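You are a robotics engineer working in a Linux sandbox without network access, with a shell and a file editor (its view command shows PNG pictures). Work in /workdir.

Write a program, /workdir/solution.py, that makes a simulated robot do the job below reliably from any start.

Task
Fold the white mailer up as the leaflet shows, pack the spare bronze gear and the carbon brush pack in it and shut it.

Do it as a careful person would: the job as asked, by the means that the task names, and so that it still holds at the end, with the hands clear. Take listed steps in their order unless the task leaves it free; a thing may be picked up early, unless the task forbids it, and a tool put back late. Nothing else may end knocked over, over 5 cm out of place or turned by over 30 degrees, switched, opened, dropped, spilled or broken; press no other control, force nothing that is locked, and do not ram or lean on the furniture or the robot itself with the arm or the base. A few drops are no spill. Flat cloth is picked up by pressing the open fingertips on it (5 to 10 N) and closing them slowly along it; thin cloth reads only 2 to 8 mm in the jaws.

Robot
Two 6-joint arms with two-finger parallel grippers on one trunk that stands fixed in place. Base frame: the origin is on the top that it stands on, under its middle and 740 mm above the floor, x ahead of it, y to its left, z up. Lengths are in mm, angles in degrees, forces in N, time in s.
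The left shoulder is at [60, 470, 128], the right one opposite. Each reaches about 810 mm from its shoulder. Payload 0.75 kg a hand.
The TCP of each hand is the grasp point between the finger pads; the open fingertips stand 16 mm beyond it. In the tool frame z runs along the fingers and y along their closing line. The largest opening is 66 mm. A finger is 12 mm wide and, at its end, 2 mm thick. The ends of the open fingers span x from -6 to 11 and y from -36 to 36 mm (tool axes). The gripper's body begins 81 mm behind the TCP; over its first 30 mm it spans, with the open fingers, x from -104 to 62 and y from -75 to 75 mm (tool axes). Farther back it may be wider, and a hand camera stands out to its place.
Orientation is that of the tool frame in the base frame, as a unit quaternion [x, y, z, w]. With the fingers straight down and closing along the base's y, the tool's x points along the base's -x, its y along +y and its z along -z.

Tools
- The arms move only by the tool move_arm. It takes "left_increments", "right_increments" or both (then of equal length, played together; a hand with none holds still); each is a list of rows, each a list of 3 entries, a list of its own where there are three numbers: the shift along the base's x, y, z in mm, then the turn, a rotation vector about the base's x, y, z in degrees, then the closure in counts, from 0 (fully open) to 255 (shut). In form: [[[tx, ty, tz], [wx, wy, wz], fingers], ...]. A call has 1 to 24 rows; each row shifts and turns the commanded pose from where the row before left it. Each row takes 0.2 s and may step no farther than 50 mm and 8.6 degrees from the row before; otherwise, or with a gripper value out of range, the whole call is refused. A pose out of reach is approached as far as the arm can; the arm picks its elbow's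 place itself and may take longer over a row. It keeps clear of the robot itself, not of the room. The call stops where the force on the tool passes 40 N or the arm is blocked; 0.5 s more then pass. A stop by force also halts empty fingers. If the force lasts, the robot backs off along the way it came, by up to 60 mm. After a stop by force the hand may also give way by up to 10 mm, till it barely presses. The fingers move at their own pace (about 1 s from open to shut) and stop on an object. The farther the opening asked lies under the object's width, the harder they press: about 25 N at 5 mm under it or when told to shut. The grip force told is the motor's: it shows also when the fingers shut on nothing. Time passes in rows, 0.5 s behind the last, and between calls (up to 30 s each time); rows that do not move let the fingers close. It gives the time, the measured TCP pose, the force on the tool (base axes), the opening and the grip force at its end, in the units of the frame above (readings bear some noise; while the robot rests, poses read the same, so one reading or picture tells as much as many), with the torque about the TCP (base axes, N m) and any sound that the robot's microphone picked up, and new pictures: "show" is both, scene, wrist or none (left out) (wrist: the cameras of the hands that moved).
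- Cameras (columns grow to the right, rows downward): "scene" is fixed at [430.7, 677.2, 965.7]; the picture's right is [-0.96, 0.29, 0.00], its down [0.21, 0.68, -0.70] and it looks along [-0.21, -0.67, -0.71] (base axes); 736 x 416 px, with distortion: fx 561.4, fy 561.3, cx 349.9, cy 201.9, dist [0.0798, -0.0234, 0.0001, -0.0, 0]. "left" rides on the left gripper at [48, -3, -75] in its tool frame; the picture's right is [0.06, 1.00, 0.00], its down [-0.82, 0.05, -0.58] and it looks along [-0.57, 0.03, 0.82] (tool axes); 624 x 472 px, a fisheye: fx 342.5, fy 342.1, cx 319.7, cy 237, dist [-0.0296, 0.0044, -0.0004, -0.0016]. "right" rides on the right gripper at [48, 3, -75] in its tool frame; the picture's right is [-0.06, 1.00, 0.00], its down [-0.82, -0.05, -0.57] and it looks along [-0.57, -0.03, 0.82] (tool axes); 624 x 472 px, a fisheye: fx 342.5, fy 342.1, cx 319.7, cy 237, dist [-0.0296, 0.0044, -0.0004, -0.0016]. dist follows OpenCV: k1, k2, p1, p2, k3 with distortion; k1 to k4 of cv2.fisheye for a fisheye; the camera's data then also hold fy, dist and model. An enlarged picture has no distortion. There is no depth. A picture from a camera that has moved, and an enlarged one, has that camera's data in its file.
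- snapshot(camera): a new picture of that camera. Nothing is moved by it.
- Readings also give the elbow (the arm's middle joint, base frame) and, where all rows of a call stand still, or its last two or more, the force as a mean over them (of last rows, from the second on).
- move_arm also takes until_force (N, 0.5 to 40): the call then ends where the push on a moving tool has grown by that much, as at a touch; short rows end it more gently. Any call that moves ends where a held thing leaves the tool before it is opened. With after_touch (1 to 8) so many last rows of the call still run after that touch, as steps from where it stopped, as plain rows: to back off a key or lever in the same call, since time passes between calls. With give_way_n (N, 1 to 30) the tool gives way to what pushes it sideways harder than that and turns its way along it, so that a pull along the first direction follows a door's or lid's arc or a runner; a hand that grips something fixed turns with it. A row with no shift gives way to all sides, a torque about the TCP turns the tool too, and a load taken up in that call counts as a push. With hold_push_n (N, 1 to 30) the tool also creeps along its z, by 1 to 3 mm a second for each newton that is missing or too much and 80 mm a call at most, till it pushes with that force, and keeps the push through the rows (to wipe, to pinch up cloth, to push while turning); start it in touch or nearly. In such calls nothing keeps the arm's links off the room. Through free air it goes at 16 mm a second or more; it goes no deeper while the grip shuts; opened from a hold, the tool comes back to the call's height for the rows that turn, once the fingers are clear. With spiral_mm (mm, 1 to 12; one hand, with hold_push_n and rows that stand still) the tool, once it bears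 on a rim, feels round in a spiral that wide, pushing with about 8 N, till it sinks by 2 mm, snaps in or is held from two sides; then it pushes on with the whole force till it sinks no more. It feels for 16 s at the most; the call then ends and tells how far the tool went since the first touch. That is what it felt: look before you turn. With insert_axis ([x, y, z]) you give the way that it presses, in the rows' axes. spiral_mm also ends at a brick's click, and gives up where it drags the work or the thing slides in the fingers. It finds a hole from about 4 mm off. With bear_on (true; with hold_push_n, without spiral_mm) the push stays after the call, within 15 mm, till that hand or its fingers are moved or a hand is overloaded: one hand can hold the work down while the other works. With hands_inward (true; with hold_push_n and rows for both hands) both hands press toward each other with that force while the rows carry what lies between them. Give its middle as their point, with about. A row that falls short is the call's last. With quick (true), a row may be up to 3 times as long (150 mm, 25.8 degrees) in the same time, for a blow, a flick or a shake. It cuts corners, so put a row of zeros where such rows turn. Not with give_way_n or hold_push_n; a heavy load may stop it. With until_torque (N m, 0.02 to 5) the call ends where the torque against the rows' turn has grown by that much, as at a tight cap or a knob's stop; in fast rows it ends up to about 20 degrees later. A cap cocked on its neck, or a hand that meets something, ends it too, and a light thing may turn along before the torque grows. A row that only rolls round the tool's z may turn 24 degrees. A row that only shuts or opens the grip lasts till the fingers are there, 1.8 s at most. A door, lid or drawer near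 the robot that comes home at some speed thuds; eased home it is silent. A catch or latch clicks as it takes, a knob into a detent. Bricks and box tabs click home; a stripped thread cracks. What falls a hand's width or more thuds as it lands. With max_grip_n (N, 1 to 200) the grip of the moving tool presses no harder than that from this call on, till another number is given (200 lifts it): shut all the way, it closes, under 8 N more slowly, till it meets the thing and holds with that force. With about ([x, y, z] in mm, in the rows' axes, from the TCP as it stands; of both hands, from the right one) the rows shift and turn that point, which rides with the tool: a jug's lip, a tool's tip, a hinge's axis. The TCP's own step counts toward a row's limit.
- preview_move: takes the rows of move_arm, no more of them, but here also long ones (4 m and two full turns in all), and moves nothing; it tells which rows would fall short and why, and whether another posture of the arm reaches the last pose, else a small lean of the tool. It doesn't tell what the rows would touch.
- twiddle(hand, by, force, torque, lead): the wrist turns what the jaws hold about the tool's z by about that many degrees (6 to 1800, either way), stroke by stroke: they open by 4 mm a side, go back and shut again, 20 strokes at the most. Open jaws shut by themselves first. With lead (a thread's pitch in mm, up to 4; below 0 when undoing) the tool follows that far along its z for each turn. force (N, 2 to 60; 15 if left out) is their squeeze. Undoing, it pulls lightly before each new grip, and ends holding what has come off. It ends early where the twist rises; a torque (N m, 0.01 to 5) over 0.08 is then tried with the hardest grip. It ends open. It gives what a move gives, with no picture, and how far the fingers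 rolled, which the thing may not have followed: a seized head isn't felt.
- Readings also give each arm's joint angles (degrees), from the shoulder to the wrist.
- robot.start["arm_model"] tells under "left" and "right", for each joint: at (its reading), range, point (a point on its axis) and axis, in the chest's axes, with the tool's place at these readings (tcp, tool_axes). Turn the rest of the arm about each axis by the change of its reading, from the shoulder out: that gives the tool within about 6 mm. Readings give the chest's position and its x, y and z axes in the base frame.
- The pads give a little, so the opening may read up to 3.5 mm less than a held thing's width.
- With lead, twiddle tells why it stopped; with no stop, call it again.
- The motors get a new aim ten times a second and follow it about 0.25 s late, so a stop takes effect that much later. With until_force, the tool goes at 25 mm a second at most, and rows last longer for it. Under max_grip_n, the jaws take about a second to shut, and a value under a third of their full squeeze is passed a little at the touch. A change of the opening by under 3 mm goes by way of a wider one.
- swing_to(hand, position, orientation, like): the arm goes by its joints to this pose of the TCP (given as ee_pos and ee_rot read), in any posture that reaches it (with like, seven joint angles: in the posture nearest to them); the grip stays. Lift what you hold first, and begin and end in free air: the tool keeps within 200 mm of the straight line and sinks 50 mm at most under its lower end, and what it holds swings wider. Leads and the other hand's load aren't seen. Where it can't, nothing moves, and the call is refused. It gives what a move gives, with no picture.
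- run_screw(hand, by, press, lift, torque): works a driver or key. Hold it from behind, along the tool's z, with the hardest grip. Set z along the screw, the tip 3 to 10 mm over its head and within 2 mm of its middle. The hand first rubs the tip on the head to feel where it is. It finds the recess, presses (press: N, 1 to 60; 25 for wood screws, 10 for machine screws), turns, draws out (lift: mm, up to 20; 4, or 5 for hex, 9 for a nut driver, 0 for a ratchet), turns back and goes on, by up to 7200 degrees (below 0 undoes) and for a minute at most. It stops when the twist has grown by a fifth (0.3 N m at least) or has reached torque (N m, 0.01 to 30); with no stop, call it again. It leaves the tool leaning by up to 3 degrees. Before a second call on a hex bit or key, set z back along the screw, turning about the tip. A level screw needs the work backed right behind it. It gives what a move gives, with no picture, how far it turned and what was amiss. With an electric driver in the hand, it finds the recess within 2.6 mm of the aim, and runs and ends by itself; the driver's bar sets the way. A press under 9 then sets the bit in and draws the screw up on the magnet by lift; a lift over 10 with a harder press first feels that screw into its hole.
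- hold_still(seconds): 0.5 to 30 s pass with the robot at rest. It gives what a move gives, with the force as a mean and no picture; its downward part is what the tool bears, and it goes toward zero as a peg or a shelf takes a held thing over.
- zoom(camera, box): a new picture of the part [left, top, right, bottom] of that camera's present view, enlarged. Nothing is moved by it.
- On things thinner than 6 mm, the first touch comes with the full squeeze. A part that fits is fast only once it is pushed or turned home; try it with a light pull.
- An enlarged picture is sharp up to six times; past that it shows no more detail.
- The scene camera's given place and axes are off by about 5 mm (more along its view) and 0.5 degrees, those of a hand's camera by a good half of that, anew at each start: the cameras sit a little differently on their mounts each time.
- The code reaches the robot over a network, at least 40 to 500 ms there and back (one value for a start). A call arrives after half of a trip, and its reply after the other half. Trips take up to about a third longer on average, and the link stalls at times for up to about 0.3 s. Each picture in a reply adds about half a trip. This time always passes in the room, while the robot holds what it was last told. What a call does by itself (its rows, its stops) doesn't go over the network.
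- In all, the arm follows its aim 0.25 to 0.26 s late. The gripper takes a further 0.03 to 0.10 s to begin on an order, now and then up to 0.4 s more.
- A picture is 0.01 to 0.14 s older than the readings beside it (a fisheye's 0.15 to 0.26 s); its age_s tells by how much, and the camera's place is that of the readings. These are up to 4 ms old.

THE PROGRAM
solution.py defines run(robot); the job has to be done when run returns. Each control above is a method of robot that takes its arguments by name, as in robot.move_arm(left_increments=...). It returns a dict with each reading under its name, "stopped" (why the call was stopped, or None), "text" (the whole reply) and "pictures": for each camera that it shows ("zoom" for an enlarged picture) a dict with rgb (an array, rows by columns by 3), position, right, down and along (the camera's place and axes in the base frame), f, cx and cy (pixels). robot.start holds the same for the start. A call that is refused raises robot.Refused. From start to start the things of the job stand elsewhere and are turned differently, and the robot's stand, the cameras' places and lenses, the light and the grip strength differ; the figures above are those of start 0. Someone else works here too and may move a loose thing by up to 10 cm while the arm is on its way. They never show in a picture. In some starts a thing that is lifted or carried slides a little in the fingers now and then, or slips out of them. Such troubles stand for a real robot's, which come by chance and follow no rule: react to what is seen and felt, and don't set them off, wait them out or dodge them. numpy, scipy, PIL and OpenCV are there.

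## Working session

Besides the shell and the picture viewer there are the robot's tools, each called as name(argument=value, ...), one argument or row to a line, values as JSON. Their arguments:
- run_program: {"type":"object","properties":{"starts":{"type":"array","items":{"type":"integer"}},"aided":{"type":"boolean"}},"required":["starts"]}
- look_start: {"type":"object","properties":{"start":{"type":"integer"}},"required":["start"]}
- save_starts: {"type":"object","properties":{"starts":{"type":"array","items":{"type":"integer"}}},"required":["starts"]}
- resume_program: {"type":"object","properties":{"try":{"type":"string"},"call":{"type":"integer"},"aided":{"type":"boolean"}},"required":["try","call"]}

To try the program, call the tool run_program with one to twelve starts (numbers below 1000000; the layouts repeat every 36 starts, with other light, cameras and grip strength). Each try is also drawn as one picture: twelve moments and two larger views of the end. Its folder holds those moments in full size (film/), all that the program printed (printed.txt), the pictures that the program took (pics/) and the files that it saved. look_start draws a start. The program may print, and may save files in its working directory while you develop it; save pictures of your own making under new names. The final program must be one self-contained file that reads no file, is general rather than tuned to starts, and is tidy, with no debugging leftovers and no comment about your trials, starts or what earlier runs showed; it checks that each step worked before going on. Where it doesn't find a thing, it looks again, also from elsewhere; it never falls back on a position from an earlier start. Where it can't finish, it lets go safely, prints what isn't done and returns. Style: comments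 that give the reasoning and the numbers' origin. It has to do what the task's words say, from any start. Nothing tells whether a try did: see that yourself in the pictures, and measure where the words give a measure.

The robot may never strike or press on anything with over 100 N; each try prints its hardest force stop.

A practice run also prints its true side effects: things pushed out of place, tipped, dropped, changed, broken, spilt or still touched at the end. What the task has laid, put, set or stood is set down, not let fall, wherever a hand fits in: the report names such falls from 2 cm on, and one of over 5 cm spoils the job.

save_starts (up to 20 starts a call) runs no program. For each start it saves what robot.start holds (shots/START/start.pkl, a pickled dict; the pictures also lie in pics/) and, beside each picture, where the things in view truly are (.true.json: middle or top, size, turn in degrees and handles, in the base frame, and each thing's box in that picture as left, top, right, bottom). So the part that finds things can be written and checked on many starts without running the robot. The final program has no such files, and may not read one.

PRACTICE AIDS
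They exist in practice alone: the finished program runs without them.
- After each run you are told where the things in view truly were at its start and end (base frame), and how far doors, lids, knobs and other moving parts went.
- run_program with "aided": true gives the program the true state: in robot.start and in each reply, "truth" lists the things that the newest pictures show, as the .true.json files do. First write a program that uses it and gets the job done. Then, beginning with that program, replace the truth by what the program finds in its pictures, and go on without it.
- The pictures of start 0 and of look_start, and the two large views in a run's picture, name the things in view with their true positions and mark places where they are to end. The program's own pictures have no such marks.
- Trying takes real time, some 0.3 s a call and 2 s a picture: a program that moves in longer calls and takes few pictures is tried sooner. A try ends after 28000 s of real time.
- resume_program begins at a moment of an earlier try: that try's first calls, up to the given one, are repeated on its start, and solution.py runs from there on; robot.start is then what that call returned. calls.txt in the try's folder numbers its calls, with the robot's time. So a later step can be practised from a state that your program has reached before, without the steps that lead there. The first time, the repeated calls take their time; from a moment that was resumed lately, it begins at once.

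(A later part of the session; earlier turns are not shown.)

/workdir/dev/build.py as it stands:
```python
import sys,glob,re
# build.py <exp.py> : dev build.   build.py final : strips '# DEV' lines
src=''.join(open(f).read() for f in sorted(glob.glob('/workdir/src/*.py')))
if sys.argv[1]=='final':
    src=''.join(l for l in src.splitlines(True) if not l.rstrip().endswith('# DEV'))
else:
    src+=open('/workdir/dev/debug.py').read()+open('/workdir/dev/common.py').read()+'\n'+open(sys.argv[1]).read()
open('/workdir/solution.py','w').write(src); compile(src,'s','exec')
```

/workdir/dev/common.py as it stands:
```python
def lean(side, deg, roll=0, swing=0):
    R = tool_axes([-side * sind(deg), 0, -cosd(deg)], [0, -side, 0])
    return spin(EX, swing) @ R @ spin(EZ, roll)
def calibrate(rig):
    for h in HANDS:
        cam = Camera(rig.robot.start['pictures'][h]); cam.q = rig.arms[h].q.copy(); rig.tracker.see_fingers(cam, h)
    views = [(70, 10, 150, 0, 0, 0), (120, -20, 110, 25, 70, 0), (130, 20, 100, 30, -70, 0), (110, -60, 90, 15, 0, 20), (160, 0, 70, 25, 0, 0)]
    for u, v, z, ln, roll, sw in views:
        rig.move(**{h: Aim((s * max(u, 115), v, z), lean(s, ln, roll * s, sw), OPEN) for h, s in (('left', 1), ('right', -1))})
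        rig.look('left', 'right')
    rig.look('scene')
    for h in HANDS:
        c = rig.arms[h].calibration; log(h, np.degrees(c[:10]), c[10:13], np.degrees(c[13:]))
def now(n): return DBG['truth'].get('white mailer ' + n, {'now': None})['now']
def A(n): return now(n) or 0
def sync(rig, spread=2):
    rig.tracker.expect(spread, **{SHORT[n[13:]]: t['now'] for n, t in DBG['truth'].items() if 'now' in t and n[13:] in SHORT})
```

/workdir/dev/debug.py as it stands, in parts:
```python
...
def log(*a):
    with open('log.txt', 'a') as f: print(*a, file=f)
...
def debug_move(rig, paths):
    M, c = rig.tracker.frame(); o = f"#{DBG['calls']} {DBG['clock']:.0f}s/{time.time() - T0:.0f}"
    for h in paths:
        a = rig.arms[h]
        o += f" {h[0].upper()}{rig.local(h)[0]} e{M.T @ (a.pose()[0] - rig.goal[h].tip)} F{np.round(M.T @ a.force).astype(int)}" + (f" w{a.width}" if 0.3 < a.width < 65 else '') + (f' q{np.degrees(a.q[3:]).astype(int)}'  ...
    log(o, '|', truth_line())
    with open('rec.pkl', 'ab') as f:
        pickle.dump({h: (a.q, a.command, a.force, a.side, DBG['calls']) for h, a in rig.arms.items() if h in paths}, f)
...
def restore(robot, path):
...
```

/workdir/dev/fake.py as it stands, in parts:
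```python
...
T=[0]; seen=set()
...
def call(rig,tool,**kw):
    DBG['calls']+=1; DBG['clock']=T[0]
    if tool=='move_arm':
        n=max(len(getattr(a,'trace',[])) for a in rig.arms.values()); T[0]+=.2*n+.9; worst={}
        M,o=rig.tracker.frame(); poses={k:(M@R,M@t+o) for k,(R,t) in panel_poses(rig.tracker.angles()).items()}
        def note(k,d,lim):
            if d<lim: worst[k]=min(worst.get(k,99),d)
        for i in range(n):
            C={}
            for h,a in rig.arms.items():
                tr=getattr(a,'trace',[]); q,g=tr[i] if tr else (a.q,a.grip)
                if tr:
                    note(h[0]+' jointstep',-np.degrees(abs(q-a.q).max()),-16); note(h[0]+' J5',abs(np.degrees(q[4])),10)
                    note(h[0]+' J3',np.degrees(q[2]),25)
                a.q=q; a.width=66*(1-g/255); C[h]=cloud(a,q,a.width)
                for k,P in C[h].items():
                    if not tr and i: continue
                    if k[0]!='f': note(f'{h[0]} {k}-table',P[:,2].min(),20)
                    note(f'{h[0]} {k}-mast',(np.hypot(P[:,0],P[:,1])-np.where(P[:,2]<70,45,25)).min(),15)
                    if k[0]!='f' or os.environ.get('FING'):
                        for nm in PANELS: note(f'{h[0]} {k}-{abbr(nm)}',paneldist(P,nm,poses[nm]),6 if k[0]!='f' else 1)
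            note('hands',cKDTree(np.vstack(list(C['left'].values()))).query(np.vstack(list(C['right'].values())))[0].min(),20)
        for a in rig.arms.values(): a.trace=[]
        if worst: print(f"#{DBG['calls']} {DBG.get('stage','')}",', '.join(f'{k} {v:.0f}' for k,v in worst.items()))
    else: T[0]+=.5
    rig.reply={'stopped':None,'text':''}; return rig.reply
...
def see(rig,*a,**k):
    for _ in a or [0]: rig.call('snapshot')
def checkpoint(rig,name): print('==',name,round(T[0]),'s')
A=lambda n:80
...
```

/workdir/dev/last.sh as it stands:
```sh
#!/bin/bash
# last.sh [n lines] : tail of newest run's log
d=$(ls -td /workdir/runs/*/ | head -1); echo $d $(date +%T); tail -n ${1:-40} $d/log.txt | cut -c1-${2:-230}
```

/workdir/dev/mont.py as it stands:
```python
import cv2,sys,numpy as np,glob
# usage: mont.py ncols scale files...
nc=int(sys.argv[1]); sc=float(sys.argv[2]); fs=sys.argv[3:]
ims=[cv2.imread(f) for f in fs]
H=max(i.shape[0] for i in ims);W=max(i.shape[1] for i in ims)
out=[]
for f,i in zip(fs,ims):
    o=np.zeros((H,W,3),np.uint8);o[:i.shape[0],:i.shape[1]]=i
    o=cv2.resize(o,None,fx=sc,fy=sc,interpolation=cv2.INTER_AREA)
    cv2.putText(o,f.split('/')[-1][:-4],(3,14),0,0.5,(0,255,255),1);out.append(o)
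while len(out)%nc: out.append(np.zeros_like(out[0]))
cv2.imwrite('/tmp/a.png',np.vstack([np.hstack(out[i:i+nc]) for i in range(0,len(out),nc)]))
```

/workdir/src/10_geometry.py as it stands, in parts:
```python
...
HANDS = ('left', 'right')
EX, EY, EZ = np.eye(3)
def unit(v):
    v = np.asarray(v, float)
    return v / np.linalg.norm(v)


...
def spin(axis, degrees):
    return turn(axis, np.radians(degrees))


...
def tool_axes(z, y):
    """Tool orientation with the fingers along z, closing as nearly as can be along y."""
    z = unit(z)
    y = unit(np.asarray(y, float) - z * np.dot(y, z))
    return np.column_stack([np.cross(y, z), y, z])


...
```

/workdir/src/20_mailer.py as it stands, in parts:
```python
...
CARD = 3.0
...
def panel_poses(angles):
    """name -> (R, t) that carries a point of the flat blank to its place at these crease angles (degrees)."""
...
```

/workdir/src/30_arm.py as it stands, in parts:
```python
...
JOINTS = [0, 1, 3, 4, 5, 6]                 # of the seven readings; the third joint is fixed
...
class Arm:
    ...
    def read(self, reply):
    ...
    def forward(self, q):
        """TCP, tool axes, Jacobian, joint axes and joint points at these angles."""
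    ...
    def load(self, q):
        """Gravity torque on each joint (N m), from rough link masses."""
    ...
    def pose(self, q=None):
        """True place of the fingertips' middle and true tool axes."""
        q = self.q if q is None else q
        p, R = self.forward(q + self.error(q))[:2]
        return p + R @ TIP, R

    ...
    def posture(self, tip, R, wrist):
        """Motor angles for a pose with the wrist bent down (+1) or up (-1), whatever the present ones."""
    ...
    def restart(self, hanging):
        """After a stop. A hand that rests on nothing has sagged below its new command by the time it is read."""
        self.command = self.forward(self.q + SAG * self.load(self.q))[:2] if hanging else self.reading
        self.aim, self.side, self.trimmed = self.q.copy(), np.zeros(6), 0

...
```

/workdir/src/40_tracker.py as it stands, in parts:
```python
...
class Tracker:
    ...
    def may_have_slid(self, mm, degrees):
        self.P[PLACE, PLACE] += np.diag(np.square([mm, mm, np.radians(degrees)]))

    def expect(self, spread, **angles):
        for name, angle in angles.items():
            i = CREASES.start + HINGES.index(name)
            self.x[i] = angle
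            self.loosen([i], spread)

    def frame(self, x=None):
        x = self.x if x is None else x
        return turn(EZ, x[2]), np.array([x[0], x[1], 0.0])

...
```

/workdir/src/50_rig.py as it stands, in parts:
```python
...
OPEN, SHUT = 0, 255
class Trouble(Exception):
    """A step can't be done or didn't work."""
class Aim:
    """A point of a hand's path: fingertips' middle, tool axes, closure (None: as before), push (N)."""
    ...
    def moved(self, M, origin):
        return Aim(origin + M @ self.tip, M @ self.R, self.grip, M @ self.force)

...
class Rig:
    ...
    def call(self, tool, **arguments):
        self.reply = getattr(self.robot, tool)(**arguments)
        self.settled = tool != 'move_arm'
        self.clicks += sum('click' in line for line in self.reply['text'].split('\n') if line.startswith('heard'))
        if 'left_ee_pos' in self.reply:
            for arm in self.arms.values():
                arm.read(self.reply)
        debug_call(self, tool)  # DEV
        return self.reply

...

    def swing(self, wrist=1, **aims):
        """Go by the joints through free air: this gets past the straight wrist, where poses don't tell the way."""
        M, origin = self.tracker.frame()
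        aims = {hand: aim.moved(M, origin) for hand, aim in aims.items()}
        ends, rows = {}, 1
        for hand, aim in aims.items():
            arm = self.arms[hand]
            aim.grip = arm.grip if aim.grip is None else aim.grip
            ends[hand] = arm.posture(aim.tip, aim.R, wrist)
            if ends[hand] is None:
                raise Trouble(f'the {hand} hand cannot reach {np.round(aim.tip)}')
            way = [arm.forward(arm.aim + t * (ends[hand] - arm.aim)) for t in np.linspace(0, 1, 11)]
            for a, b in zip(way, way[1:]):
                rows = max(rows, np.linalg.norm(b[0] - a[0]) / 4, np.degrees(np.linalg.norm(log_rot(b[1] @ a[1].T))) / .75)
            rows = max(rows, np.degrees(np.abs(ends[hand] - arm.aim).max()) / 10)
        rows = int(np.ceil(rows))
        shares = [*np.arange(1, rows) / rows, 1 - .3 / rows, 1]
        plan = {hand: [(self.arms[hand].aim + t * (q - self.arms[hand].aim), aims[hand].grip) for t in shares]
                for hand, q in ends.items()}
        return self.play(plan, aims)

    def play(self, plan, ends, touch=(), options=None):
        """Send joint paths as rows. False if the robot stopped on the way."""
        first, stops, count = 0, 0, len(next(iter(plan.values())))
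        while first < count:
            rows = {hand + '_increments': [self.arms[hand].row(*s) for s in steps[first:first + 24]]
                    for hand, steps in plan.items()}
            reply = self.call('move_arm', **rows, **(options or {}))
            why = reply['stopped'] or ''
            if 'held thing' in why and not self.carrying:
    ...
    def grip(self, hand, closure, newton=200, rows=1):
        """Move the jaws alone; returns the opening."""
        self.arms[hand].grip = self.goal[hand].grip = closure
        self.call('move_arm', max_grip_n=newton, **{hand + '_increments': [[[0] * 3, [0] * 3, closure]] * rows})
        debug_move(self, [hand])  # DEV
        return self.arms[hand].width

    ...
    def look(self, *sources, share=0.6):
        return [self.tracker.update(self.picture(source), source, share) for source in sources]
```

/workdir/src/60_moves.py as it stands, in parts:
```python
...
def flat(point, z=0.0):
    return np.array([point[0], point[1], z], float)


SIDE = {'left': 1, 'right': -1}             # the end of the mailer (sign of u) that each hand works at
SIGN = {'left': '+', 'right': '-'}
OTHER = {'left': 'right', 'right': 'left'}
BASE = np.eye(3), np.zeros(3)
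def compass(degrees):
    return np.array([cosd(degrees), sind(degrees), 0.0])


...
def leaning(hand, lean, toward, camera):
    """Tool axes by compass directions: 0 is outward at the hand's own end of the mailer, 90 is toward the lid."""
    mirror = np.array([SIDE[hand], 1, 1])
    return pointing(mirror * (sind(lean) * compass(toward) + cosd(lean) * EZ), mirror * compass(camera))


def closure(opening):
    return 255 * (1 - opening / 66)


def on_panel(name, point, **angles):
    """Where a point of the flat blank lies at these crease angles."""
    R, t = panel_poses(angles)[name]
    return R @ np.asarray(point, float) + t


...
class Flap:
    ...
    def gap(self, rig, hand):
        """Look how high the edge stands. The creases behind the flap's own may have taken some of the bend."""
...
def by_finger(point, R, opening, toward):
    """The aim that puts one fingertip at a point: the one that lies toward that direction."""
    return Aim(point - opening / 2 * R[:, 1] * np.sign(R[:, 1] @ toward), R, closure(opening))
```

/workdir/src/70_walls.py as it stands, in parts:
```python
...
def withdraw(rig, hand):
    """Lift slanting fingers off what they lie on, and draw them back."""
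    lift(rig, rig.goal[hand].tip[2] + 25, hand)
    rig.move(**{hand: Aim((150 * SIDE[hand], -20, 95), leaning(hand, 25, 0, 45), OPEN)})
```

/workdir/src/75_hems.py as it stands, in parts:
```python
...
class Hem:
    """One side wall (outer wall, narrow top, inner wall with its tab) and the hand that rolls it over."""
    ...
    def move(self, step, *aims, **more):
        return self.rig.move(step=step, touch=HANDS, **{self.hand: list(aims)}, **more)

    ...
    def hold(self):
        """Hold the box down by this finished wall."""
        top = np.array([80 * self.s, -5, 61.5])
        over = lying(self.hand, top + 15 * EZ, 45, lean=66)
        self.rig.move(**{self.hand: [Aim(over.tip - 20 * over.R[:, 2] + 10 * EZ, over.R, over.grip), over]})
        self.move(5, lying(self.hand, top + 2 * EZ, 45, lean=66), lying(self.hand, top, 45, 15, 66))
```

```bash
cd /workdir && dev/last.sh 70 150 | sed 's/ sd\[[^]]*\].*|/ |/'; d=$(ls -td runs/*/ | head -1); python3 dev/mont.py 2 1 $(ls $d/pics/*zoom.png | tail -1)
```

```text
/workdir/runs/066_start32/ 16:24:59
#202 363s/23 L[180.7 -25.7  21.2] e[ 1.8 -0.7 -1.3] F[-2 -1  5] | M(217,10,3) y90 t1 front=86 o-=90 t-=96 back=88 be-=89 i-=84 fe+=88 lid=-3 w-=7
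#204 match left 42/62 ok (219.8,11.9) y89.7 sd[1.2 1.1] front=85~0 back=88~1 lid=-4~1 fe+=89~1 be+=98~2 fe-=89~2 be-=89~2 o-=90~2 t-=83~2 i-=97~2 w-=7
#205 366s/29 L[173.2 -25.1  15.9] e[-0.6 -0.1 -0.6] F[6 5 3] | 
   strain 4.4961809578263745
#206 367s/31 L[173.1 -24.5   8.6] e[-0.7  0.5  1.5] F[ 2  0 12] | 
#207 368s/34 L[171.7 -25.3   8.2] e[ 4.9 -0.3  0.6] F[9 4 1] | 
#208 370s/38 L[168.1 -26.5  14.8] e[ 1.8 -1.5 -0.8] F[ 2 -1 -9] | M(217,10,3) y90 t1 o+=3 t+=2 i+=1
#209 371s/39 L[178.1 -25.7  23.8] e[-0.7 -0.7  1.3] F[-7 -6 -4] | M(217,9,3) y90 t1 o+=0
#211 match left 47/66 ok (217.7,11.8) y89.9 sd[1.2 1.1] front=85~0 back=88~1 lid=-4~1 fe+=89~1 be+=98~1 o+=5~1 i+=-3~4 fe-=89~2 be-=89~2 o-=90~2 t-=83
#212 374s/46 L[183.7 -24.8  23.6] e[-0.1  0.2 -0.2] F[-7 -7 -4] | 
#213 377s/50 L[160.8 -25.7  42.8] e[ 1.2 -0.7 -1.1] F[ 2  0 -9] | M(217,9,2) y90 t1 o+=10 t+=6 i+=6
#214 379s/54 L[148.6 -26.4  29.2] e[ 2.1 -1.4 -1.4] F[ 1 -3  6] w24.3 | M(217,8,2) y90 t0 o+=12 t+=18 i+=13
#215 380s/56 L[154.8 -26.4  25. ] e[ 0.8 -1.4 -1. ] F[-2 -2  2] w14.4 | o+=16 t+=13 i+=8
#216 381s/59 L[152.5 -24.2  25.8] e[-1.6  0.8 -0.1] F[-6 -4  2] w1.9 | M(216,9,2) y90 t0 o+=11 t+=18 i+=24
#217 384s/66 L[ 75.1 -25.2  77.9] e[ 2.1 -0.2 -0.5] F[12  5  0] w1.9 | M(216,8,2) y90 t0 fe+=89 o+=89 be+=89 t+=9 i+=9
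== checkpoint g call 217
#218 385s/69 L[110.2 -25.   62.9] e[-3.1  0.  -2.8] F[13  3  1] w1.9 | fe+=88 o+=51 be+=85 t+=24 i+=47
#219 386s/71 L[109.9 -25.   61.4] e[-2.4  0.  -3.8] F[16  2  7] w1.9 | o+=49 t+=29
#220 387s/73 L[107.3 -24.9  59.8] e[-3.9  0.1 -5.4] F[21  2 10] w1.9 | o+=48 t+=57 i+=24
   r -2.5
#221 388s/76 L[105.9 -25.   57.3] e[-5.3  0.  -7.9] F[22  2 13] w2.2 | o+=46 t+=80 i+=3
   r -5.4
#222 389s/78 L[104.  -25.1  55.3] e[-7.2 -0.1 -9.9] F[22  2 13] w2.2 | t+=102 i+=-18
   r -7.9
#223 389s/80 L[102.9 -24.9  53.9] e[ -8.3   0.1 -11.3] F[25  2 15] w2.6 | t+=112 i+=-26
   r -9.6
== checkpoint h call 223
#224 392s/85 L[115.4 -24.7  60.4] e[-2.1  0.3 -0.7] F[-14  -5  -3] w1.9 | M(216,8,3) y90 t1 o+=41 t+=60 i+=8
#225 394s/90 L[100.8 -24.6 113. ] e[ 0.2  0.4 -0.4] F[12  4 -2] w62.7 | M(216,8,2) y90 t0 t+=56 i+=3
== checkpoint a call 225
#226 396s/95 L[159.  -25.3  60.9] e[-0.  -0.3 -1. ] F[-2  0  6] w62.7 | 
#227 398s/98 L[ 98.1 -25.7  57.7] e[ 0.7 -0.7  0.3] F[7 5 0] w48.6 | o+=63 be+=86 t+=81 i+=7
#228 400s/101 L[ 66.6 -25.7  55.8] e[ 1.5 -0.7 -0.3] F[9 6 0] w47.7 | o+=83 be+=88 t+=80
#229 402s/104 L[ 64.1 -26.1  44.8] e[-0.2 -1.1  0.6] F[9 4 0] w42.6 | fe+=89 o+=88 t+=97 i+=15
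#230 402s/106 L[ 64.3 -25.3  33.3] e[-2.1 -0.3  1.5] F[8 4 1] w37.8 | t+=98 i+=36
== checkpoint o call 230
#231 404s/109 L[ 69.  -25.1  18.5] e[-2.2 -0.1  1.4] F[9 4 2] w28.2 | i+=60
== checkpoint p call 231
#232 405s/112 L[ 71.9 -23.9  18. ] e[-5.6  1.1  5. ] F[-16  -6   0] w18.2 | M(215,8,1) y91 t0 t+=82 i+=86
   ! heard: click
#233 407s/115 L[ 75.6 -24.7  17.3] e[-2.4  0.3  9.3] F[ 2  3 20] w8.6 | M(216,8,2) y90 t0 o+=90 be+=90 t+=81 i+=100
#234 409s/119 L[ 80.2 -25.1  80.7] e[ 0.2 -0.1  0.7] F[-2 -1 -8] w44.8 | t+=82 i+=97
#235 411s/122 R[-56.2   3.6  89.4] e[ 0.1  1.  -0.1] F[ 0 -1 -8] w44.5 | 
#236 414s/125 R[-149.9  -20.4   94.9] e[ 0.1 -0.4 -0.1] F[-8  5 -2] | 
#238 match left 61/61 ok (217.9,8.4) y90.0 sd[1.3 1.5] front=85~0 back=88~1 lid=-4~1 fe+=90~1 be+=90~1 o+=90~1 t+=83~1 i+=96~1 fe-=89~2 be-=89~2 o-=91
#239 match right 105/135 ok (218.2,8.7) y90.2 sd[1.  1.1] front=85~0 back=88~0 lid=-4~1 fe+=90~1 be+=90~0 o+=91~1 t+=83~1 i+=96~1 fe-=89~2 be-=89~2 o-
#240 see zoom | 
== checkpoint b call 240
```

View /tmp/a.png

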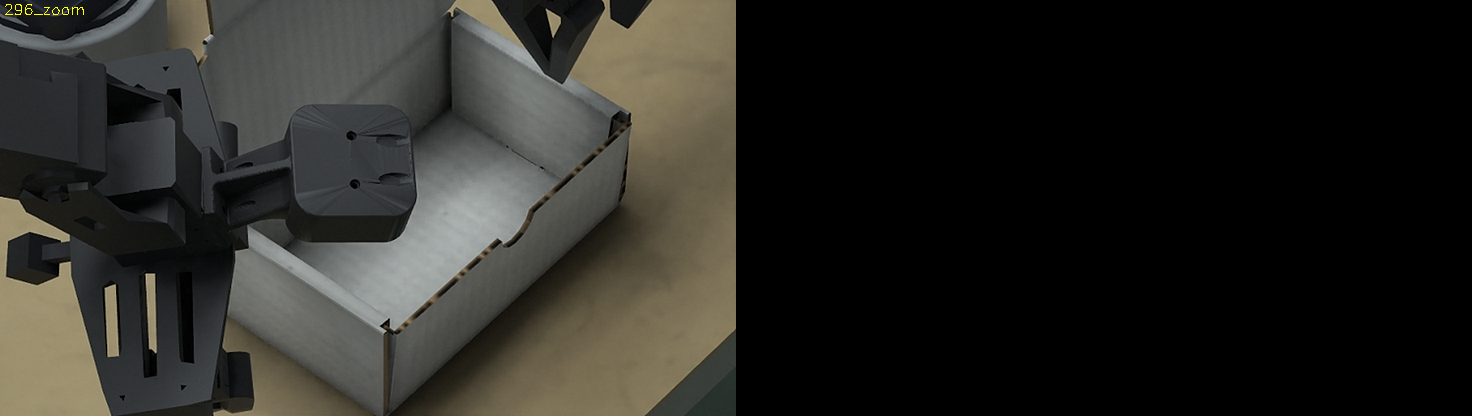

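```bash
cd /workdir
mkdir -p bak && cp -r src bak/src_066; cat src/10_geometry.py; python3 - <<'E'
import json,glob
for n in (32,1,5):
    try:
        for t in json.load(open(glob.glob(f'/workdir/shots/{n}/*scene*.true.json')[0] if glob.glob(f'/workdir/shots/{n}/*scene*.true.json') else glob.glob(f'/workdir/shots/{n}/*/*scene*.true.json')[0])):
            if 'gear' in t['name'] or 'pack' in t['name']: print(n,t)
    except Exception as e: print(n,e)
E
ls shots | wc -l; ls shots/32 shots/32/* | head -20
```

```text
import re

import cv2
import numpy as np
from scipy.spatial.transform import Rotation

HANDS = ('left', 'right')
EX, EY, EZ = np.eye(3)


def unit(v):
    v = np.asarray(v, float)
    return v / np.linalg.norm(v)


def skew(a):
    return np.array([[0, -a[2], a[1]], [a[2], 0, -a[0]], [-a[1], a[0], 0]])


def turn(axis, angle):
    """Rotation matrix about a unit axis; angle in radians."""
    k = skew(axis)
    return np.eye(3) + np.sin(angle) * k + (1 - np.cos(angle)) * k @ k


def spin(axis, degrees):
    return turn(axis, np.radians(degrees))


def exp_rot(w):
    angle = np.linalg.norm(w)
    return turn(w / angle, angle) if angle > 1e-12 else np.eye(3)


def log_rot(R):
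    return Rotation.from_matrix(R).as_rotvec()


def sind(a):
    return np.sin(np.radians(a))


def cosd(a):
    return np.cos(np.radians(a))


def tool_axes(z, y):
    """Tool orientation with the fingers along z, closing as nearly as can be along y."""
    z = unit(z)
    y = unit(np.asarray(y, float) - z * np.dot(y, z))
    return np.column_stack([np.cross(y, z), y, z])


class Camera:
    """One picture with its lens model and its pose (columns of R: right, down, along)."""

    def __init__(self, data):
        self.rgb = np.asarray(data['rgb'])
        self.p = np.array(data['position'], float)
        self.R = Rotation.from_matrix(np.column_stack([data[k] for k in ('right', 'down', 'along')])).as_matrix()
        self.f = np.array([data['f'], data.get('fy', data['f'])], float)
        self.c = np.array([data['cx'], data['cy']], float)
        self.model = data.get('model')
        self.dist = data.get('dist')

    def project(self, points, pose=None):
        p, R = pose or (self.p, self.R)
        d = (np.asarray(points, float) - p) @ R
        xy, z, k = d[..., :2], d[..., 2:], self.dist
        if self.model == 'fisheye':
            r = np.linalg.norm(xy, axis=-1, keepdims=True) + 1e-9
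            t = np.arctan2(r, z)
            t2 = np.minimum(t * t, 2.5)
            xy = xy / r * t * (1 + t2 * (k[0] + t2 * (k[1] + t2 * (k[2] + t2 * k[3]))))
        else:
            xy = xy / np.maximum(z, 1e-3)
            if self.model == 'radial':
                r2 = np.minimum((xy * xy).sum(-1, keepdims=True), 2.0)
                xy = xy * (1 + r2 * (k[0] + r2 * (k[1] + r2 * k[4])))
        return xy * self.f + self.c


def sample(image, px):
    """Bilinear samples of an image at pixel places px[..., 2]; zero outside."""
    flat = np.clip(px, -1e4, 1e4).astype(np.float32).reshape(-1, px.shape[-2], 2)
    out = cv2.remap(image, flat[..., 0], flat[..., 1], cv2.INTER_LINEAR, borderMode=cv2.BORDER_CONSTANT)
    return out.reshape(px.shape[:-1] + image.shape[2:])
32 string indices must be integers, not 'str'
1 string indices must be integers, not 'str'
5 string indices must be integers, not 'str'
36
shots/32/start.pkl

shots/32:
pics
start.pkl

shots/32/pics:
000_left.json
000_left.png
000_left.true.json
000_right.json
000_right.png
000_right.true.json
000_scene.json
000_scene.png
000_scene.true.json
```

```bash
cd /workdir
python3 -c "
import json
d=json.load(open('shots/32/pics/000_scene.true.json')); print(type(d), list(d)[:5])
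for t in (d if isinstance(d,list) else d.get('things',[])):
    if 'mailer' not in t['name']: print(t)
"
cat > src/80_lid.py <<'E'


# ---------------------------------------------------------------- the lid
def fold_wing(rig, hand):
    """Sweep a wing round with the front finger until it lies against the lid, with the other finger behind that.

    Pinched flat like this, it springs back to about square, and then finds its way into the box by itself.
    """
    s, wing, angles = SIDE[hand], 'wing' + SIGN[hand], rig.tracker.angles()
    R = leaning(hand, 62, 0, 0)
    behind = on_panel('lid', (60 * s, 160, -1), **angles)[1]

    def at(angle, off=1.0, out=34.0, slack=4.0):
        point = on_panel(wing, (s * (71.6 + out), 160, -off), **{**angles, wing: angle})
        return by_finger(point, R, max(behind + slack - point[1], 30 if angle < 90 else 0), -EY)

    start = at(angles[wing], 18, 38)
    away = 35 * s * EX
    rig.move(**{hand: [Aim(start.tip + away - 50 * EY, R, start.grip), Aim(start.tip + away, R), start]})
    rig.move(step=10, touch=HANDS, **{hand: [at(a) for a in range(15, 136, 15)] + [at(150, 1, 32, 2), at(165, 1, 30, 0)]})
    rig.grip(hand, closure(3))
    log('   pinched', rig.arms[hand].width)  # DEV
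    wide = at(100, 12, 50, 4)
    rig.move(step=20, **{hand: [at(140, 3), at(110, 5, 40), Aim(wide.tip + away, R, wide.grip)]})
    rig.tracker.expect(6, **{wing: 87})
    rig.tracker.expect(5, lid=angles['lid'] + 2)


def at_flap(angles, opening=0.0, out=0.0):
    """The right hand, level, at the side edge of the tuck flap, close to its crease."""
    R, t = panel_poses(angles)['flap']
    return Aim(R @ (-57 - out, 214, CARD / 2) + t, np.column_stack([R[:, 1], np.cross(EX, R[:, 1]), EX]), closure(opening))
E
cat > /tmp/t.py <<'E'
for f in ('off','clear','search'): exec(open(f'/workdir/dev/{f}.py').read())
rig=restore(FR(32),'/workdir/runs/066_start32/ck_b.pkl'); A0=rig.tracker.angles()
W={'wing-':88,'wing+':88}
it=[(Aim((-170,20,130),leaning('right',50,0,0)),W),(Aim((-150,50,165),leaning('right',80,0,0)),W)]
for l,f in ((0,0),(10,25),(20,50),(35,75),(50,100),(60,105),(68,105)):
    a=dict(A0,lid=l,flap=f,**W); it.append((at_flap(a),dict(lid=l,flap=f,**W)))
M,o=rig.tracker.frame(); arm=rig.arms['right']
for aim,ang in it[2:]:
    g=aim.moved(M,o)
    for flip in (1,-1):
      print(ang['lid'],flip,[None if (q:=arm.posture(g.tip,g.R*[flip,flip,1],w)) is None else np.degrees(q).astype(int) for w in (1,-1)])
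E
python3 /tmp/t.py
```

```text
<class 'dict'> ['time_s', 'things']
{'name': 'spare bronze gear', 'centre': [277.0, -340.0, 8.0], 'size': [48.0, 48.0, 16.0], 'yaw': -72.0, 'tilt': 0, 'foot_top_z': [0.0, 16.0], 'box': [283, 292, 301, 309]}
{'name': 'carbon brush pack', 'centre': [60.0, -215.0, 9.0], 'size': [52.0, 36.0, 17.0], 'yaw': 138.0, 'tilt': 0, 'foot_top_z': [0.0, 17.0], 'box': [265, 229, 277, 245]}
0 1 [array([ 63,   4, 145, 147,  64,  13]), array([  63,    4,  145,  -32,  -62, -166])]
0 -1 [array([  63,    2,  145,  147,   63, -166]), array([ 63,   2, 145, -32, -60,  13])]
10 1 [array([ 58,   6, 142, 142,  65,  50]), array([  58,    6,  143,  -37,  -63, -129])]
10 -1 [array([  58,    5,  142,  141,   65, -128]), array([ 58,   5, 142, -38, -62,  51])]
20 1 [array([ 54,   9, 140, 138,  67,  86]), array([ 54,   9, 140, -41, -65, -93])]
20 -1 [array([ 53,   9, 140, 137,  67, -92]), array([ 54,   9, 140, -42, -65,  87])]
35 1 [array([ 51,  14, 138, 135,  71, 125]), array([ 51,  14, 138, -44, -68, -54])]
35 -1 [array([ 50,  15, 137, 134,  71, -53]), array([ 50,  15, 137, -45, -68, 126])]
50 1 [array([ 48,  20, 136, 134,  74, 164]), array([ 48,  20, 136, -45, -71, -15])]
50 -1 [array([ 48,  21, 135, 133,  75, -16]), array([ 48,  21, 135, -46, -72, 163])]
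60 1 [None, array([ 47,  23, 134, -46, -73,  -2])]
60 -1 [array([ 47,  24, 134, 133,  76,  -2]), None]
68 1 [None, array([ 47,  26, 133, -46, -74,   4])]
68 -1 [array([ 46,  27, 133, 133,  78,   4]), None]
```

```bash
cd /workdir && cat > /tmp/t.py <<'E'
for f in ('off','clear','search'): exec(open(f'/workdir/dev/{f}.py').read())
rig=restore(FR(32),'/workdir/runs/066_start32/ck_b.pkl'); A0=rig.tracker.angles()
W={'wing-':88,'wing+':88}
M,o=rig.tracker.frame(); arm=rig.arms['right']
for sl in (8,12,16,20):
  out=[]
  for l,f in ((0,0),(20,50),(50,100),(68,105),(72,105)):
    g=at_flap(dict(A0,lid=l,flap=f,**W)).moved(M,o)
    R=g.R@spin(EY,sl)
    out.append(None if (q:=arm.posture(g.tip,R,1)) is None else np.degrees(q[3:]).astype(int))
  print(sl,out,R[:,2])
E
python3 /tmp/t.py
```

```text
8 [array([150,  78,   8]), array([154,  70,  78]), array([138,  62, 165]), array([ 131,   65, -171]), array([ 130,   66, -167])] [ 0.   1.  -0.1]
12 [array([151,  85,   7]), array([161,  72,  75]), array([140,  56, 165]), array([ 130,   59, -168]), array([ 129,   60, -164])] [ 0.   1.  -0.2]
16 [array([152,  92,   5]), array([169,  75,  72]), array([142,  49, 166]), array([ 128,   53, -165]), array([ 126,   54, -161])] [ 0.   1.  -0.3]
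20 [array([153,  98,   4]), None, array([144,  42, 166]), array([ 126,   46, -161]), array([ 123,   48, -156])] [ 0.   0.9 -0.3]
```

```bash
cd /workdir && python3 - <<'E'
p='/workdir/src/50_rig.py'; s=open(p).read()
a=s.index('    def swing(self'); b=s.index('    def play(self')
s=s[:a]+'''    def swing(self, hand, aim, wrist):
        """Change to the posture with the wrist bent down (+1) or up (-1); rows can't get past the straight wrist."""
        arm, aim = self.arms[hand], aim.moved(*self.tracker.frame())
        q = arm.posture(aim.tip, aim.R, wrist)
        if q is None:
            raise Trouble(f'the {hand} hand cannot reach {np.round(aim.tip)}')
        p, R = arm.forward(q)[:2]
        self.call('swing_to', hand=hand, position=p.tolist(), orientation=Rotation.from_matrix(R).as_quat().tolist(),
                  like=np.degrees(np.insert(q, 2, 0)).tolist())
        arm.restart(hanging=True)
        self.goal[hand] = Aim(*arm.pose(), arm.grip)
        debug_move(self, [hand])  # DEV

'''+s[b:]
s=s.replace("self.settled = tool != 'move_arm'","self.settled = tool not in ('move_arm', 'swing_to')")
open(p,'w').write(s)
p='/workdir/dev/fake.py'; s=open(p).read()
s=s.replace("    else: T[0]+=.5","    elif tool=='swing_to': rig.arms[kw['hand']].q=np.radians(np.array(kw['like'])[JOINTS]); T[0]+=4\n    else: T[0]+=.5")
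open(p,'w').write(s)
E
cat >> src/80_lid.py <<'E'


def on_lid(angles, lid, above=0.0, push=0.0):
    """The left hand's shut fingertips on the back of the lid."""
    R, t = panel_poses({**angles, 'lid': lid})['lid']
    return Aim(R @ (10, 178, -1 - above) + t, leaning('left', 25, 0, 0), SHUT, push * R[:, 2])


def shut_lid(rig):
    """Held by its flap, the lid comes down with the flap bent past square, so that this clears the front wall."""
    angles = {**rig.tracker.angles(), 'flap': 0}
    level, upright = 180 - angles['back'], angles['lid']        # the lid's crease when shut, and now
    first = at_flap(angles, 40, 45)
    clear = Aim(first.tip + (-130, -70, 40), spin(EX, 50) @ first.R)
    rig.move(right=Aim(clear.tip, leaning('right', 25, 0, 0)), left=Aim((170, -10, 110), leaning('left', 25, 0, 0), SHUT))
    rig.swing('right', clear, -1)
    rig.move(right=[Aim(first.tip - 30 * EX, first.R, first.grip), first])
    rig.look('right')
    see(rig, 'zoom', w=130, at=(0, 30, 70))  # DEV
    angles = rig.tracker.angles()
    rig.move(step=12, right=[at_flap(angles, 40, 25), at_flap(angles, 36)])
    rig.grip('right', SHUT)
    checkpoint(rig, 'p')  # DEV

    def lowered(lid):
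        return {**angles, 'lid': lid, 'flap': np.interp(lid, (upright, level - 42), (0, 107))}

    rig.move(step=10, touch=HANDS, right=[at_flap(lowered(a)) for a in np.linspace(upright, level - 42, 8)])
    rig.move(step=5, touch=HANDS, right=[at_flap(lowered(level - a)) for a in (36, 30, 25, 21)])
    see(rig, 'zoom', w=110)  # DEV
    checkpoint(rig, 'q')  # DEV
    rig.move(left=[on_lid(angles, level - 21, 40), on_lid(angles, level - 21, 10)])
    rig.move(step=5, touch=HANDS, left=on_lid(angles, level - 21, 0, 1))
    rig.move(step=12, touch=HANDS, right=[at_flap(lowered(level - 21), 12), at_flap(lowered(level - 21), 12, 60)])
    rig.move(step=5, touch=HANDS, left=[on_lid(angles, level - a, 0, f) for a, f in ((14, 2), (7, 2), (0, 3), (-3, 4))])
    see(rig, 'zoom', w=110)  # DEV
    rig.move(step=12, left=[on_lid(angles, level, 5), on_lid(angles, level, 70)])
E
cat > src/65_items.py <<'E'


# ---------------------------------------------------------------- the gear and the brush pack
def gripping(across):
    """Tool axes for a thing on the table, closing along this direction. Leaning 12 degrees away from the small
    camera keeps that camera off the standing lid."""
    across = unit(across)
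    return spin(across, -12) @ tool_axes(-EZ, across)


def pick(rig, hand, centre, across, width):
    R = gripping(across)
    rig.move(frame=BASE, **{hand: [Aim(flat(centre, 70), R, OPEN), Aim(flat(centre, 30), R)]})
    rig.move(frame=BASE, step=10, **{hand: Aim(flat(centre, 4), R)})
    held = rig.grip(hand, SHUT)
    rig.carrying = True
    rig.move(frame=BASE, step=20, **{hand: Aim(flat(centre, 90), R)})
    log('   held', held, rig.arms[hand].width)  # DEV


def stow(rig, hand, u, width):
    R = gripping(EX)
    rig.move(**{hand: [Aim((u - 60, -25, 90), R), Aim((u, -2, 88), R)]})
    rig.move(step=15, **{hand: Aim((u, -2, 14), R)})
    rig.move(step=4, touch=HANDS, **{hand: Aim((u, -2, CARD + 3), R)})
    rig.carrying = False
    rig.grip(hand, closure(width + 5))
    rig.move(step=20, **{hand: Aim((u, -2, 90), R)})
E
cat > dev/e28.py <<'E'
@guarded
def run(robot):
    rig = restore(robot, '/workdir/runs/066_start32/ck_b.pkl'); tr = rig.tracker
    rig.move(right=Aim((-200, -20, 100), gripping(EX), OPEN))
    pick(rig, 'right', (277, -340), EY, 48); stow(rig, 'right', 24, 48)
    rig.move(right=Aim((-200, -20, 100), gripping(EX), OPEN))
    pick(rig, 'right', (60, -215), compass(48), 36); stow(rig, 'right', -30, 36)
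    rig.move(right=Aim((-150, -20, 95), leaning('right', 25, 0, 45), OPEN)); tr.may_have_slid(3, 1.5); rig.look('left', 'right')
    see(rig, 'zoom', w=110); checkpoint(rig, 'k')
    for hand in ('left', 'right'):
        Hem(rig, OTHER[hand]).hold(); fold_wing(rig, hand); withdraw(rig, OTHER[hand])
    tr.may_have_slid(3, 1.5); rig.look('left'); see(rig, 'zoom', w=130, at=(0, 30, 70)); checkpoint(rig, 'w')
    if 0 < A('left lid wing') < 75 or 0 < A('right lid wing') < 75: return
    shut_lid(rig); see(rig, 'zoom', w=110)
E
python3 dev/build.py dev/e28.py && python3 dev/fake.py 2>&1 | tail -32
```

```text
#246  hands 0, r cam-flap -1
#247  r cam-lid -1, r cam-flap -1, r wrist-flap -1, hands 1, r wrist-lid -1
#248  r cam-lid 1, r wrist-lid -1, r wrist-flap 1, hands 1
#250  r cam-lid -1, r wrist-lid 0, r wrist-flap -1, hands 2, r cam-flap -1
#251  r cam-flap -1, hands 1
#256  r rail-flap -1, r cam-flap -1, hands 2
#257  r cam-lid -1, r cam-flap -1, r wrist-flap -1, hands 1, r wrist-lid -1
#258  r cam-lid 1, r wrist-lid -1, r wrist-flap 1, hands 2
#260  r cam-lid -1, r wrist-lid 0, r wrist-flap -1, hands 2, r cam-flap -1
#261  r cam-flap -1, hands 4
== k 44 s
#267  l rail-flap 2, l jointstep -36
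#275  r jointstep -19
== w 87 s
#283  r jointstep -23
== p 100 s
#292  r cam-table 19
== q 110 s
#294  r cam-table 19, l rail-flap -1
#295  l rail-flap -1, r cam-table 19, l rail-lid 5
#296  l rail-lid 5, l rail-flap -1, r cam-table 19
#297  l rail-lid 0, l rail-flap -1, r cam-table 19, l rail-w+ 2
#299  l rail-lid 1, l rail-flap 0, l rail-w+ 5, r cam-table 19
time 122
```

```bash
cd /workdir && sed -i 's/spin(across, -12)/spin(across, 12)/' src/65_items.py && sed -i "s/    rig.move(right=Aim((-200, -20, 100), gripping(EX), OPEN))\n    pick(rig, 'right', (277/XX/" dev/e28.py && python3 - <<'E'
p='/workdir/dev/e28.py'; s=open(p).read()
s=s.replace("    rig.move(right=Aim((-200, -20, 100), gripping(EX), OPEN))\n    pick(rig, 'right', (277","    rig.move(right=Aim((-200, -20, 100), gripping(EX), OPEN), left=Aim((215, -20, 95), leaning('left', 25, 0, 45)))\n    pick(rig, 'right', (277")
s=s.replace("rig.move(right=Aim((-150, -20, 95), leaning('right', 25, 0, 45), OPEN)); tr","rig.move(**{h: Aim((150 * k, -20, 95), leaning(h, 25, 0, 45), OPEN) for h, k in SIDE.items()}); tr")
open(p,'w').write(s)
E
python3 dev/build.py dev/e28.py && python3 dev/fake.py 2>&1 | head -14
```

```text
== k 44 s
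#267  l jointstep -19
#275  r jointstep -19
== w 86 s
#283  r jointstep -23
== p 99 s
#292  r cam-table 19
== q 109 s
#294  r cam-table 19, l rail-flap -1
#295  l rail-flap -1, r cam-table 19, l rail-lid 5
#296  l rail-lid 5, l rail-flap -1, r cam-table 19
#297  l rail-lid 0, l rail-flap -1, r cam-table 19, l rail-w+ 2
#299  l rail-lid 1, l rail-flap 0, l rail-w+ 5, r cam-table 19
time 120
```

resume_program(
  try="066_start32",
  call=240,
  aided=true,
)

```text
start 32: the program ran to its end; ended at 498 s after 44 calls; force stops 0; side effects: none; picture: runs/067_start32/film.png
truly, at the start (base frame, mm): white mailer middle [247.0, 25.0, 2.0], turned 93.0 degrees; spare bronze gear middle [277.0, -340.0, 8.0], turned -72.0 degrees; white mailer inside top [243.0, 25.0, 3.0], turned 93.0 degrees; carbon brush pack middle [60.0, -215.0, 9.0], turned 138.0 degrees; white mailer front wall middle [325.0, 29.0, 2.0], turned to 0.0 degrees (shut 90.0, open 0.0); white mailer left front ear middle [329.0, -72.0, 2.0], turned to -0.0 degrees (shut 90.0, open 0.0); white mailer left outer wall middle [253.0, -87.0, 2.0], turned to -0.0 degrees (shut 90.0, open 0.0); white mailer left wall top middle [254.0, -119.0, 2.0], turned to -0.0 degrees (shut 90.0, open 0.0); white mailer back wall middle [169.0, 22.0, 2.0], turned to -0.0 degrees (shut 90.0, open 0.0); white mailer left back ear middle [176.0, -79.0, 2.0], turned to 0.0 degrees (shut 90.0, open 0.0); white mailer left inner wall middle [256.0, -151.0, 2.0], turned to -0.0 degrees (shut 90.0, open 0.0); white mailer right front ear middle [319.0, 130.0, 2.0], turned to -0.0 degrees (shut 90.0, open 0.0); white mailer right outer wall middle [242.0, 138.0, 2.0], turned to -0.0 degrees (shut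 90.0, open 0.0); white mailer right back ear middle [166.0, 123.0, 2.0], turned to 0.0 degrees (shut 90.0, open 0.0); white mailer right wall top middle [240.0, 170.0, 2.0], turned to -0.0 degrees (shut 90.0, open 0.0); white mailer lid middle [93.0, 18.0, 2.0], turned to -0.0 degrees (shut 90.0, open 0.0)
truly, at the end (base frame, mm): white mailer middle [296.0, -11.0, 2.0], turned 72.0 degrees; spare bronze gear middle [310.0, 8.0, 11.0], turned -91.0 degrees; white mailer inside top [292.0, -10.0, 3.0], turned 72.0 degrees; carbon brush pack middle [42.0, -160.0, 9.0], turned 140.0 degrees; white mailer left lid wing middle [229.0, -87.0, 107.0], turned to 13.3 degrees (shut 90.0, open 0.0); white mailer right lid wing middle [287.0, 89.0, 106.0], turned to 15.9 degrees (shut 90.0, open 0.0); white mailer left wall top middle [271.0, -88.0, 59.0], turned to 95.6 degrees (shut 90.0, open 0.0); white mailer left outer wall middle [270.0, -91.0, 31.0], turned to 89.5 degrees (shut 90.0, open 0.0); white mailer left inner wall middle [272.0, -84.0, 31.0], turned to 83.6 degrees (shut 90.0, open 0.0); white mailer right wall top middle [321.0, 65.0, 60.0], turned to 82.3 degrees (shut 90.0, open 0.0); white mailer lid middle [253.0, 3.0, 107.0], turned to 1.9 degrees (shut 90.0, open 0.0); white mailer right outer wall middle [322.0, 68.0, 31.0], turned to 89.6 degrees (shut 90.0, open 0.0); white mailer tuck flap middle [257.0, 2.0, 179.0], turned to -0.2 degrees (shut 90.0, open 0.0); white mailer right inner wall middle [320.0, 61.0, 32.0], turned to 96.9 degrees (shut 90.0, open 0.0); white mailer back wall middle [250.0, 4.0, 31.0], turned to 91.3 degrees (shut 90.0, open 0.0); white mailer right front ear middle [349.0, 55.0, 31.0], turned to 89.4 degrees (shut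 90.0, open 0.0)
truly, parts that move: white mailer front wall turns from 90 (shut) to 0 (open) degrees: 0 at the start, 0 to 85.6 on the way, 85.5 at the end; white mailer left front ear turns from 90 (shut) to 0 (open) degrees: -0 at the start, -0 to 89.6 on the way, 89.4 at the end; white mailer left outer wall turns from 90 (shut) to 0 (open) degrees: -0 at the start, -0 to 90.1 on the way, 89.5 at the end; white mailer left wall top turns from 90 (shut) to 0 (open) degrees: -0 at the start, -0 to 95.8 on the way, 95.6 at the end; white mailer back wall turns from 90 (shut) to 0 (open) degrees: -0 at the start, -0 to 91.3 on the way, 91.3 at the end; white mailer left back ear turns from 90 (shut) to 0 (open) degrees: 0 at the start, 0 to 89.6 on the way, 89.4 at the end; white mailer left inner wall turns from 90 (shut) to 0 (open) degrees: -0 at the start, -0 to 84.2 on the way, 83.6 at the end; white mailer right front ear turns from 90 (shut) to 0 (open) degrees: -0 at the start, -0 to 89.8 on the way, 89.4 at the end
```

```bash
cd /workdir && cat > dev/l.sh <<'E'
#!/bin/bash
# l.sh n : compact tail of the newest log
d=$(ls -td /workdir/runs/*/ | head -1); echo $d $(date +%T); tail -n ${1:-60} $d/log.txt | sed 's/ sd\[[^]]*\].*|/ |/' | grep -v '^#[0-9]* [0-9]*s/.*| $' | cut -c1-${2:-170}
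E
chmod +x dev/l.sh; dev/l.sh 90; d=$(ls -td runs/*/ | head -1); python3 dev/mont.py 3 0.7 $(ls $d/pics/*zoom.png | tail -6)
```

```text
/workdir/runs/067_start32/ 16:34:48
#241 418s/104 R[-200.6  -21.4   99.5] e[-0.6 -1.4 -0.5] F[-8  8 -2] L[214.2 -20.4  95.4] e[-0.8 -0.4  0.4] F[-8 -7 -1] w44.8 | M(216,8,2) y90 t0 fe-=89 o-=90 t-=95 be-=89
#242 420s/106 R[-350.   -57.2   30.8] e[-1.1  0.3  0.8] F[ 1 -2  4] | front=86 back=88 lid=-3
   held 45.4 45.4
#248 432s/123 R[23.5 -2.9  6.8] e[-0.5 -0.9  0.8] F[-10   4   4] w45.4 | M(216,8,1) y90 t0
   held 0.0 0.0
#259 453s/148 R[-30.5  -0.8   5.4] e[-0.5  1.2 -0.6] F[-4  2 -1] w40.3 | M(217,6,1) y89 t0
#263 match left 82/158 BAD (218.5,9.1) y88.6 | 
#264 match right 104/137 ok (218.5,7.0) y89.5 | 
#265 see zoom | 
== checkpoint k call 265
#267 464s/167 R[-58.9   3.2  59.6] e[-2.8 -0.3 -5. ] F[ 1  4 22] w45.1 | M(217,6,2) y89 t0
#268 468s/174 L[109.9  90.4 112.1] e[0.2 0.4 1.7] F[8 1 1] w29.8 | M(217,6,1) y89 t0
#269 471s/186 L[ 43.3  52.  111.6] e[ 0.  -0.  -1.6] F[9 3 2] w12.8 | M(223,3,1) y85 t0 back=91 lid=6 w+=16 w-=2
#270 472s/188 L[ 42.   51.5 112.1] e[-1.2 -0.5 -1.1] F[7 2 2] w3.5 | lid=3
   pinched 3.5
#271 474s/194 L[110.   35.5 117.7] e[-1.2  2.   0.6] F[-8 -4 -4] w57.6 | M(225,3,1) y84 t0 lid=6 w+=23
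#272 475s/198 R[-57.    0.9  90.7] e[-0.9 -2.7  1.1] F[ 0  0 -7] w45.1 | M(225,3,2) y84 t0
#273 478s/204 R[-150.   -17.7   93.8] e[ 0.   2.3 -1.2] F[-6  5 -2] | M(227,2,2) y82 t0 lid=3 w+=21
#274 480s/208 L[56.5  3.8 78.5] e[ 0.4  0.2 -1. ] F[8 6 4] w44.5 | M(253,-23,2) y62 t0 w+=19
#275 482s/212 L[69.3  6.6 35.9] e[ 13.1   3.  -28.6] F[-1 -1  4] w44.5 | M(255,-24,2) y61 t0 lid=2 w+=16
#277 488s/222 R[-44.1  51.1 111.7] e[-0.8  0.9 -1.3] F[-9  2  2] w12.5 | M(273,3,2) y59 t0 lid=0 w+=21 w-=28
#278 489s/223 R[-43.6  50.8 111.6] e[-0.3  0.6 -1.4] F[-8  4  1] w3.2 | w-=23
   pinched 3.2
#279 491s/226 R[-111.2   31.3  115.3] e[ 0.  -0.2 -0.2] F[ 9 -5 -4] w58.2 | M(294,-6,2) y72 t0 lid=1 w+=16 w-=13
#280 493s/229 L[56.  -0.7 90.3] e[-0.1 -4.3  0.8] F[ 0  1 -8] w44.5 | M(293,-10,2) y74 t0
#281 496s/233 L[150.5 -19.1  94.4] e[ 0.5  0.9 -0.6] F[ 7  6 -2] | M(296,-11,2) y72 t0
#283 match left 26/128 BAD (220.3,5.8) y88.5 | 
#284 see zoom | 
== checkpoint w call 284
```

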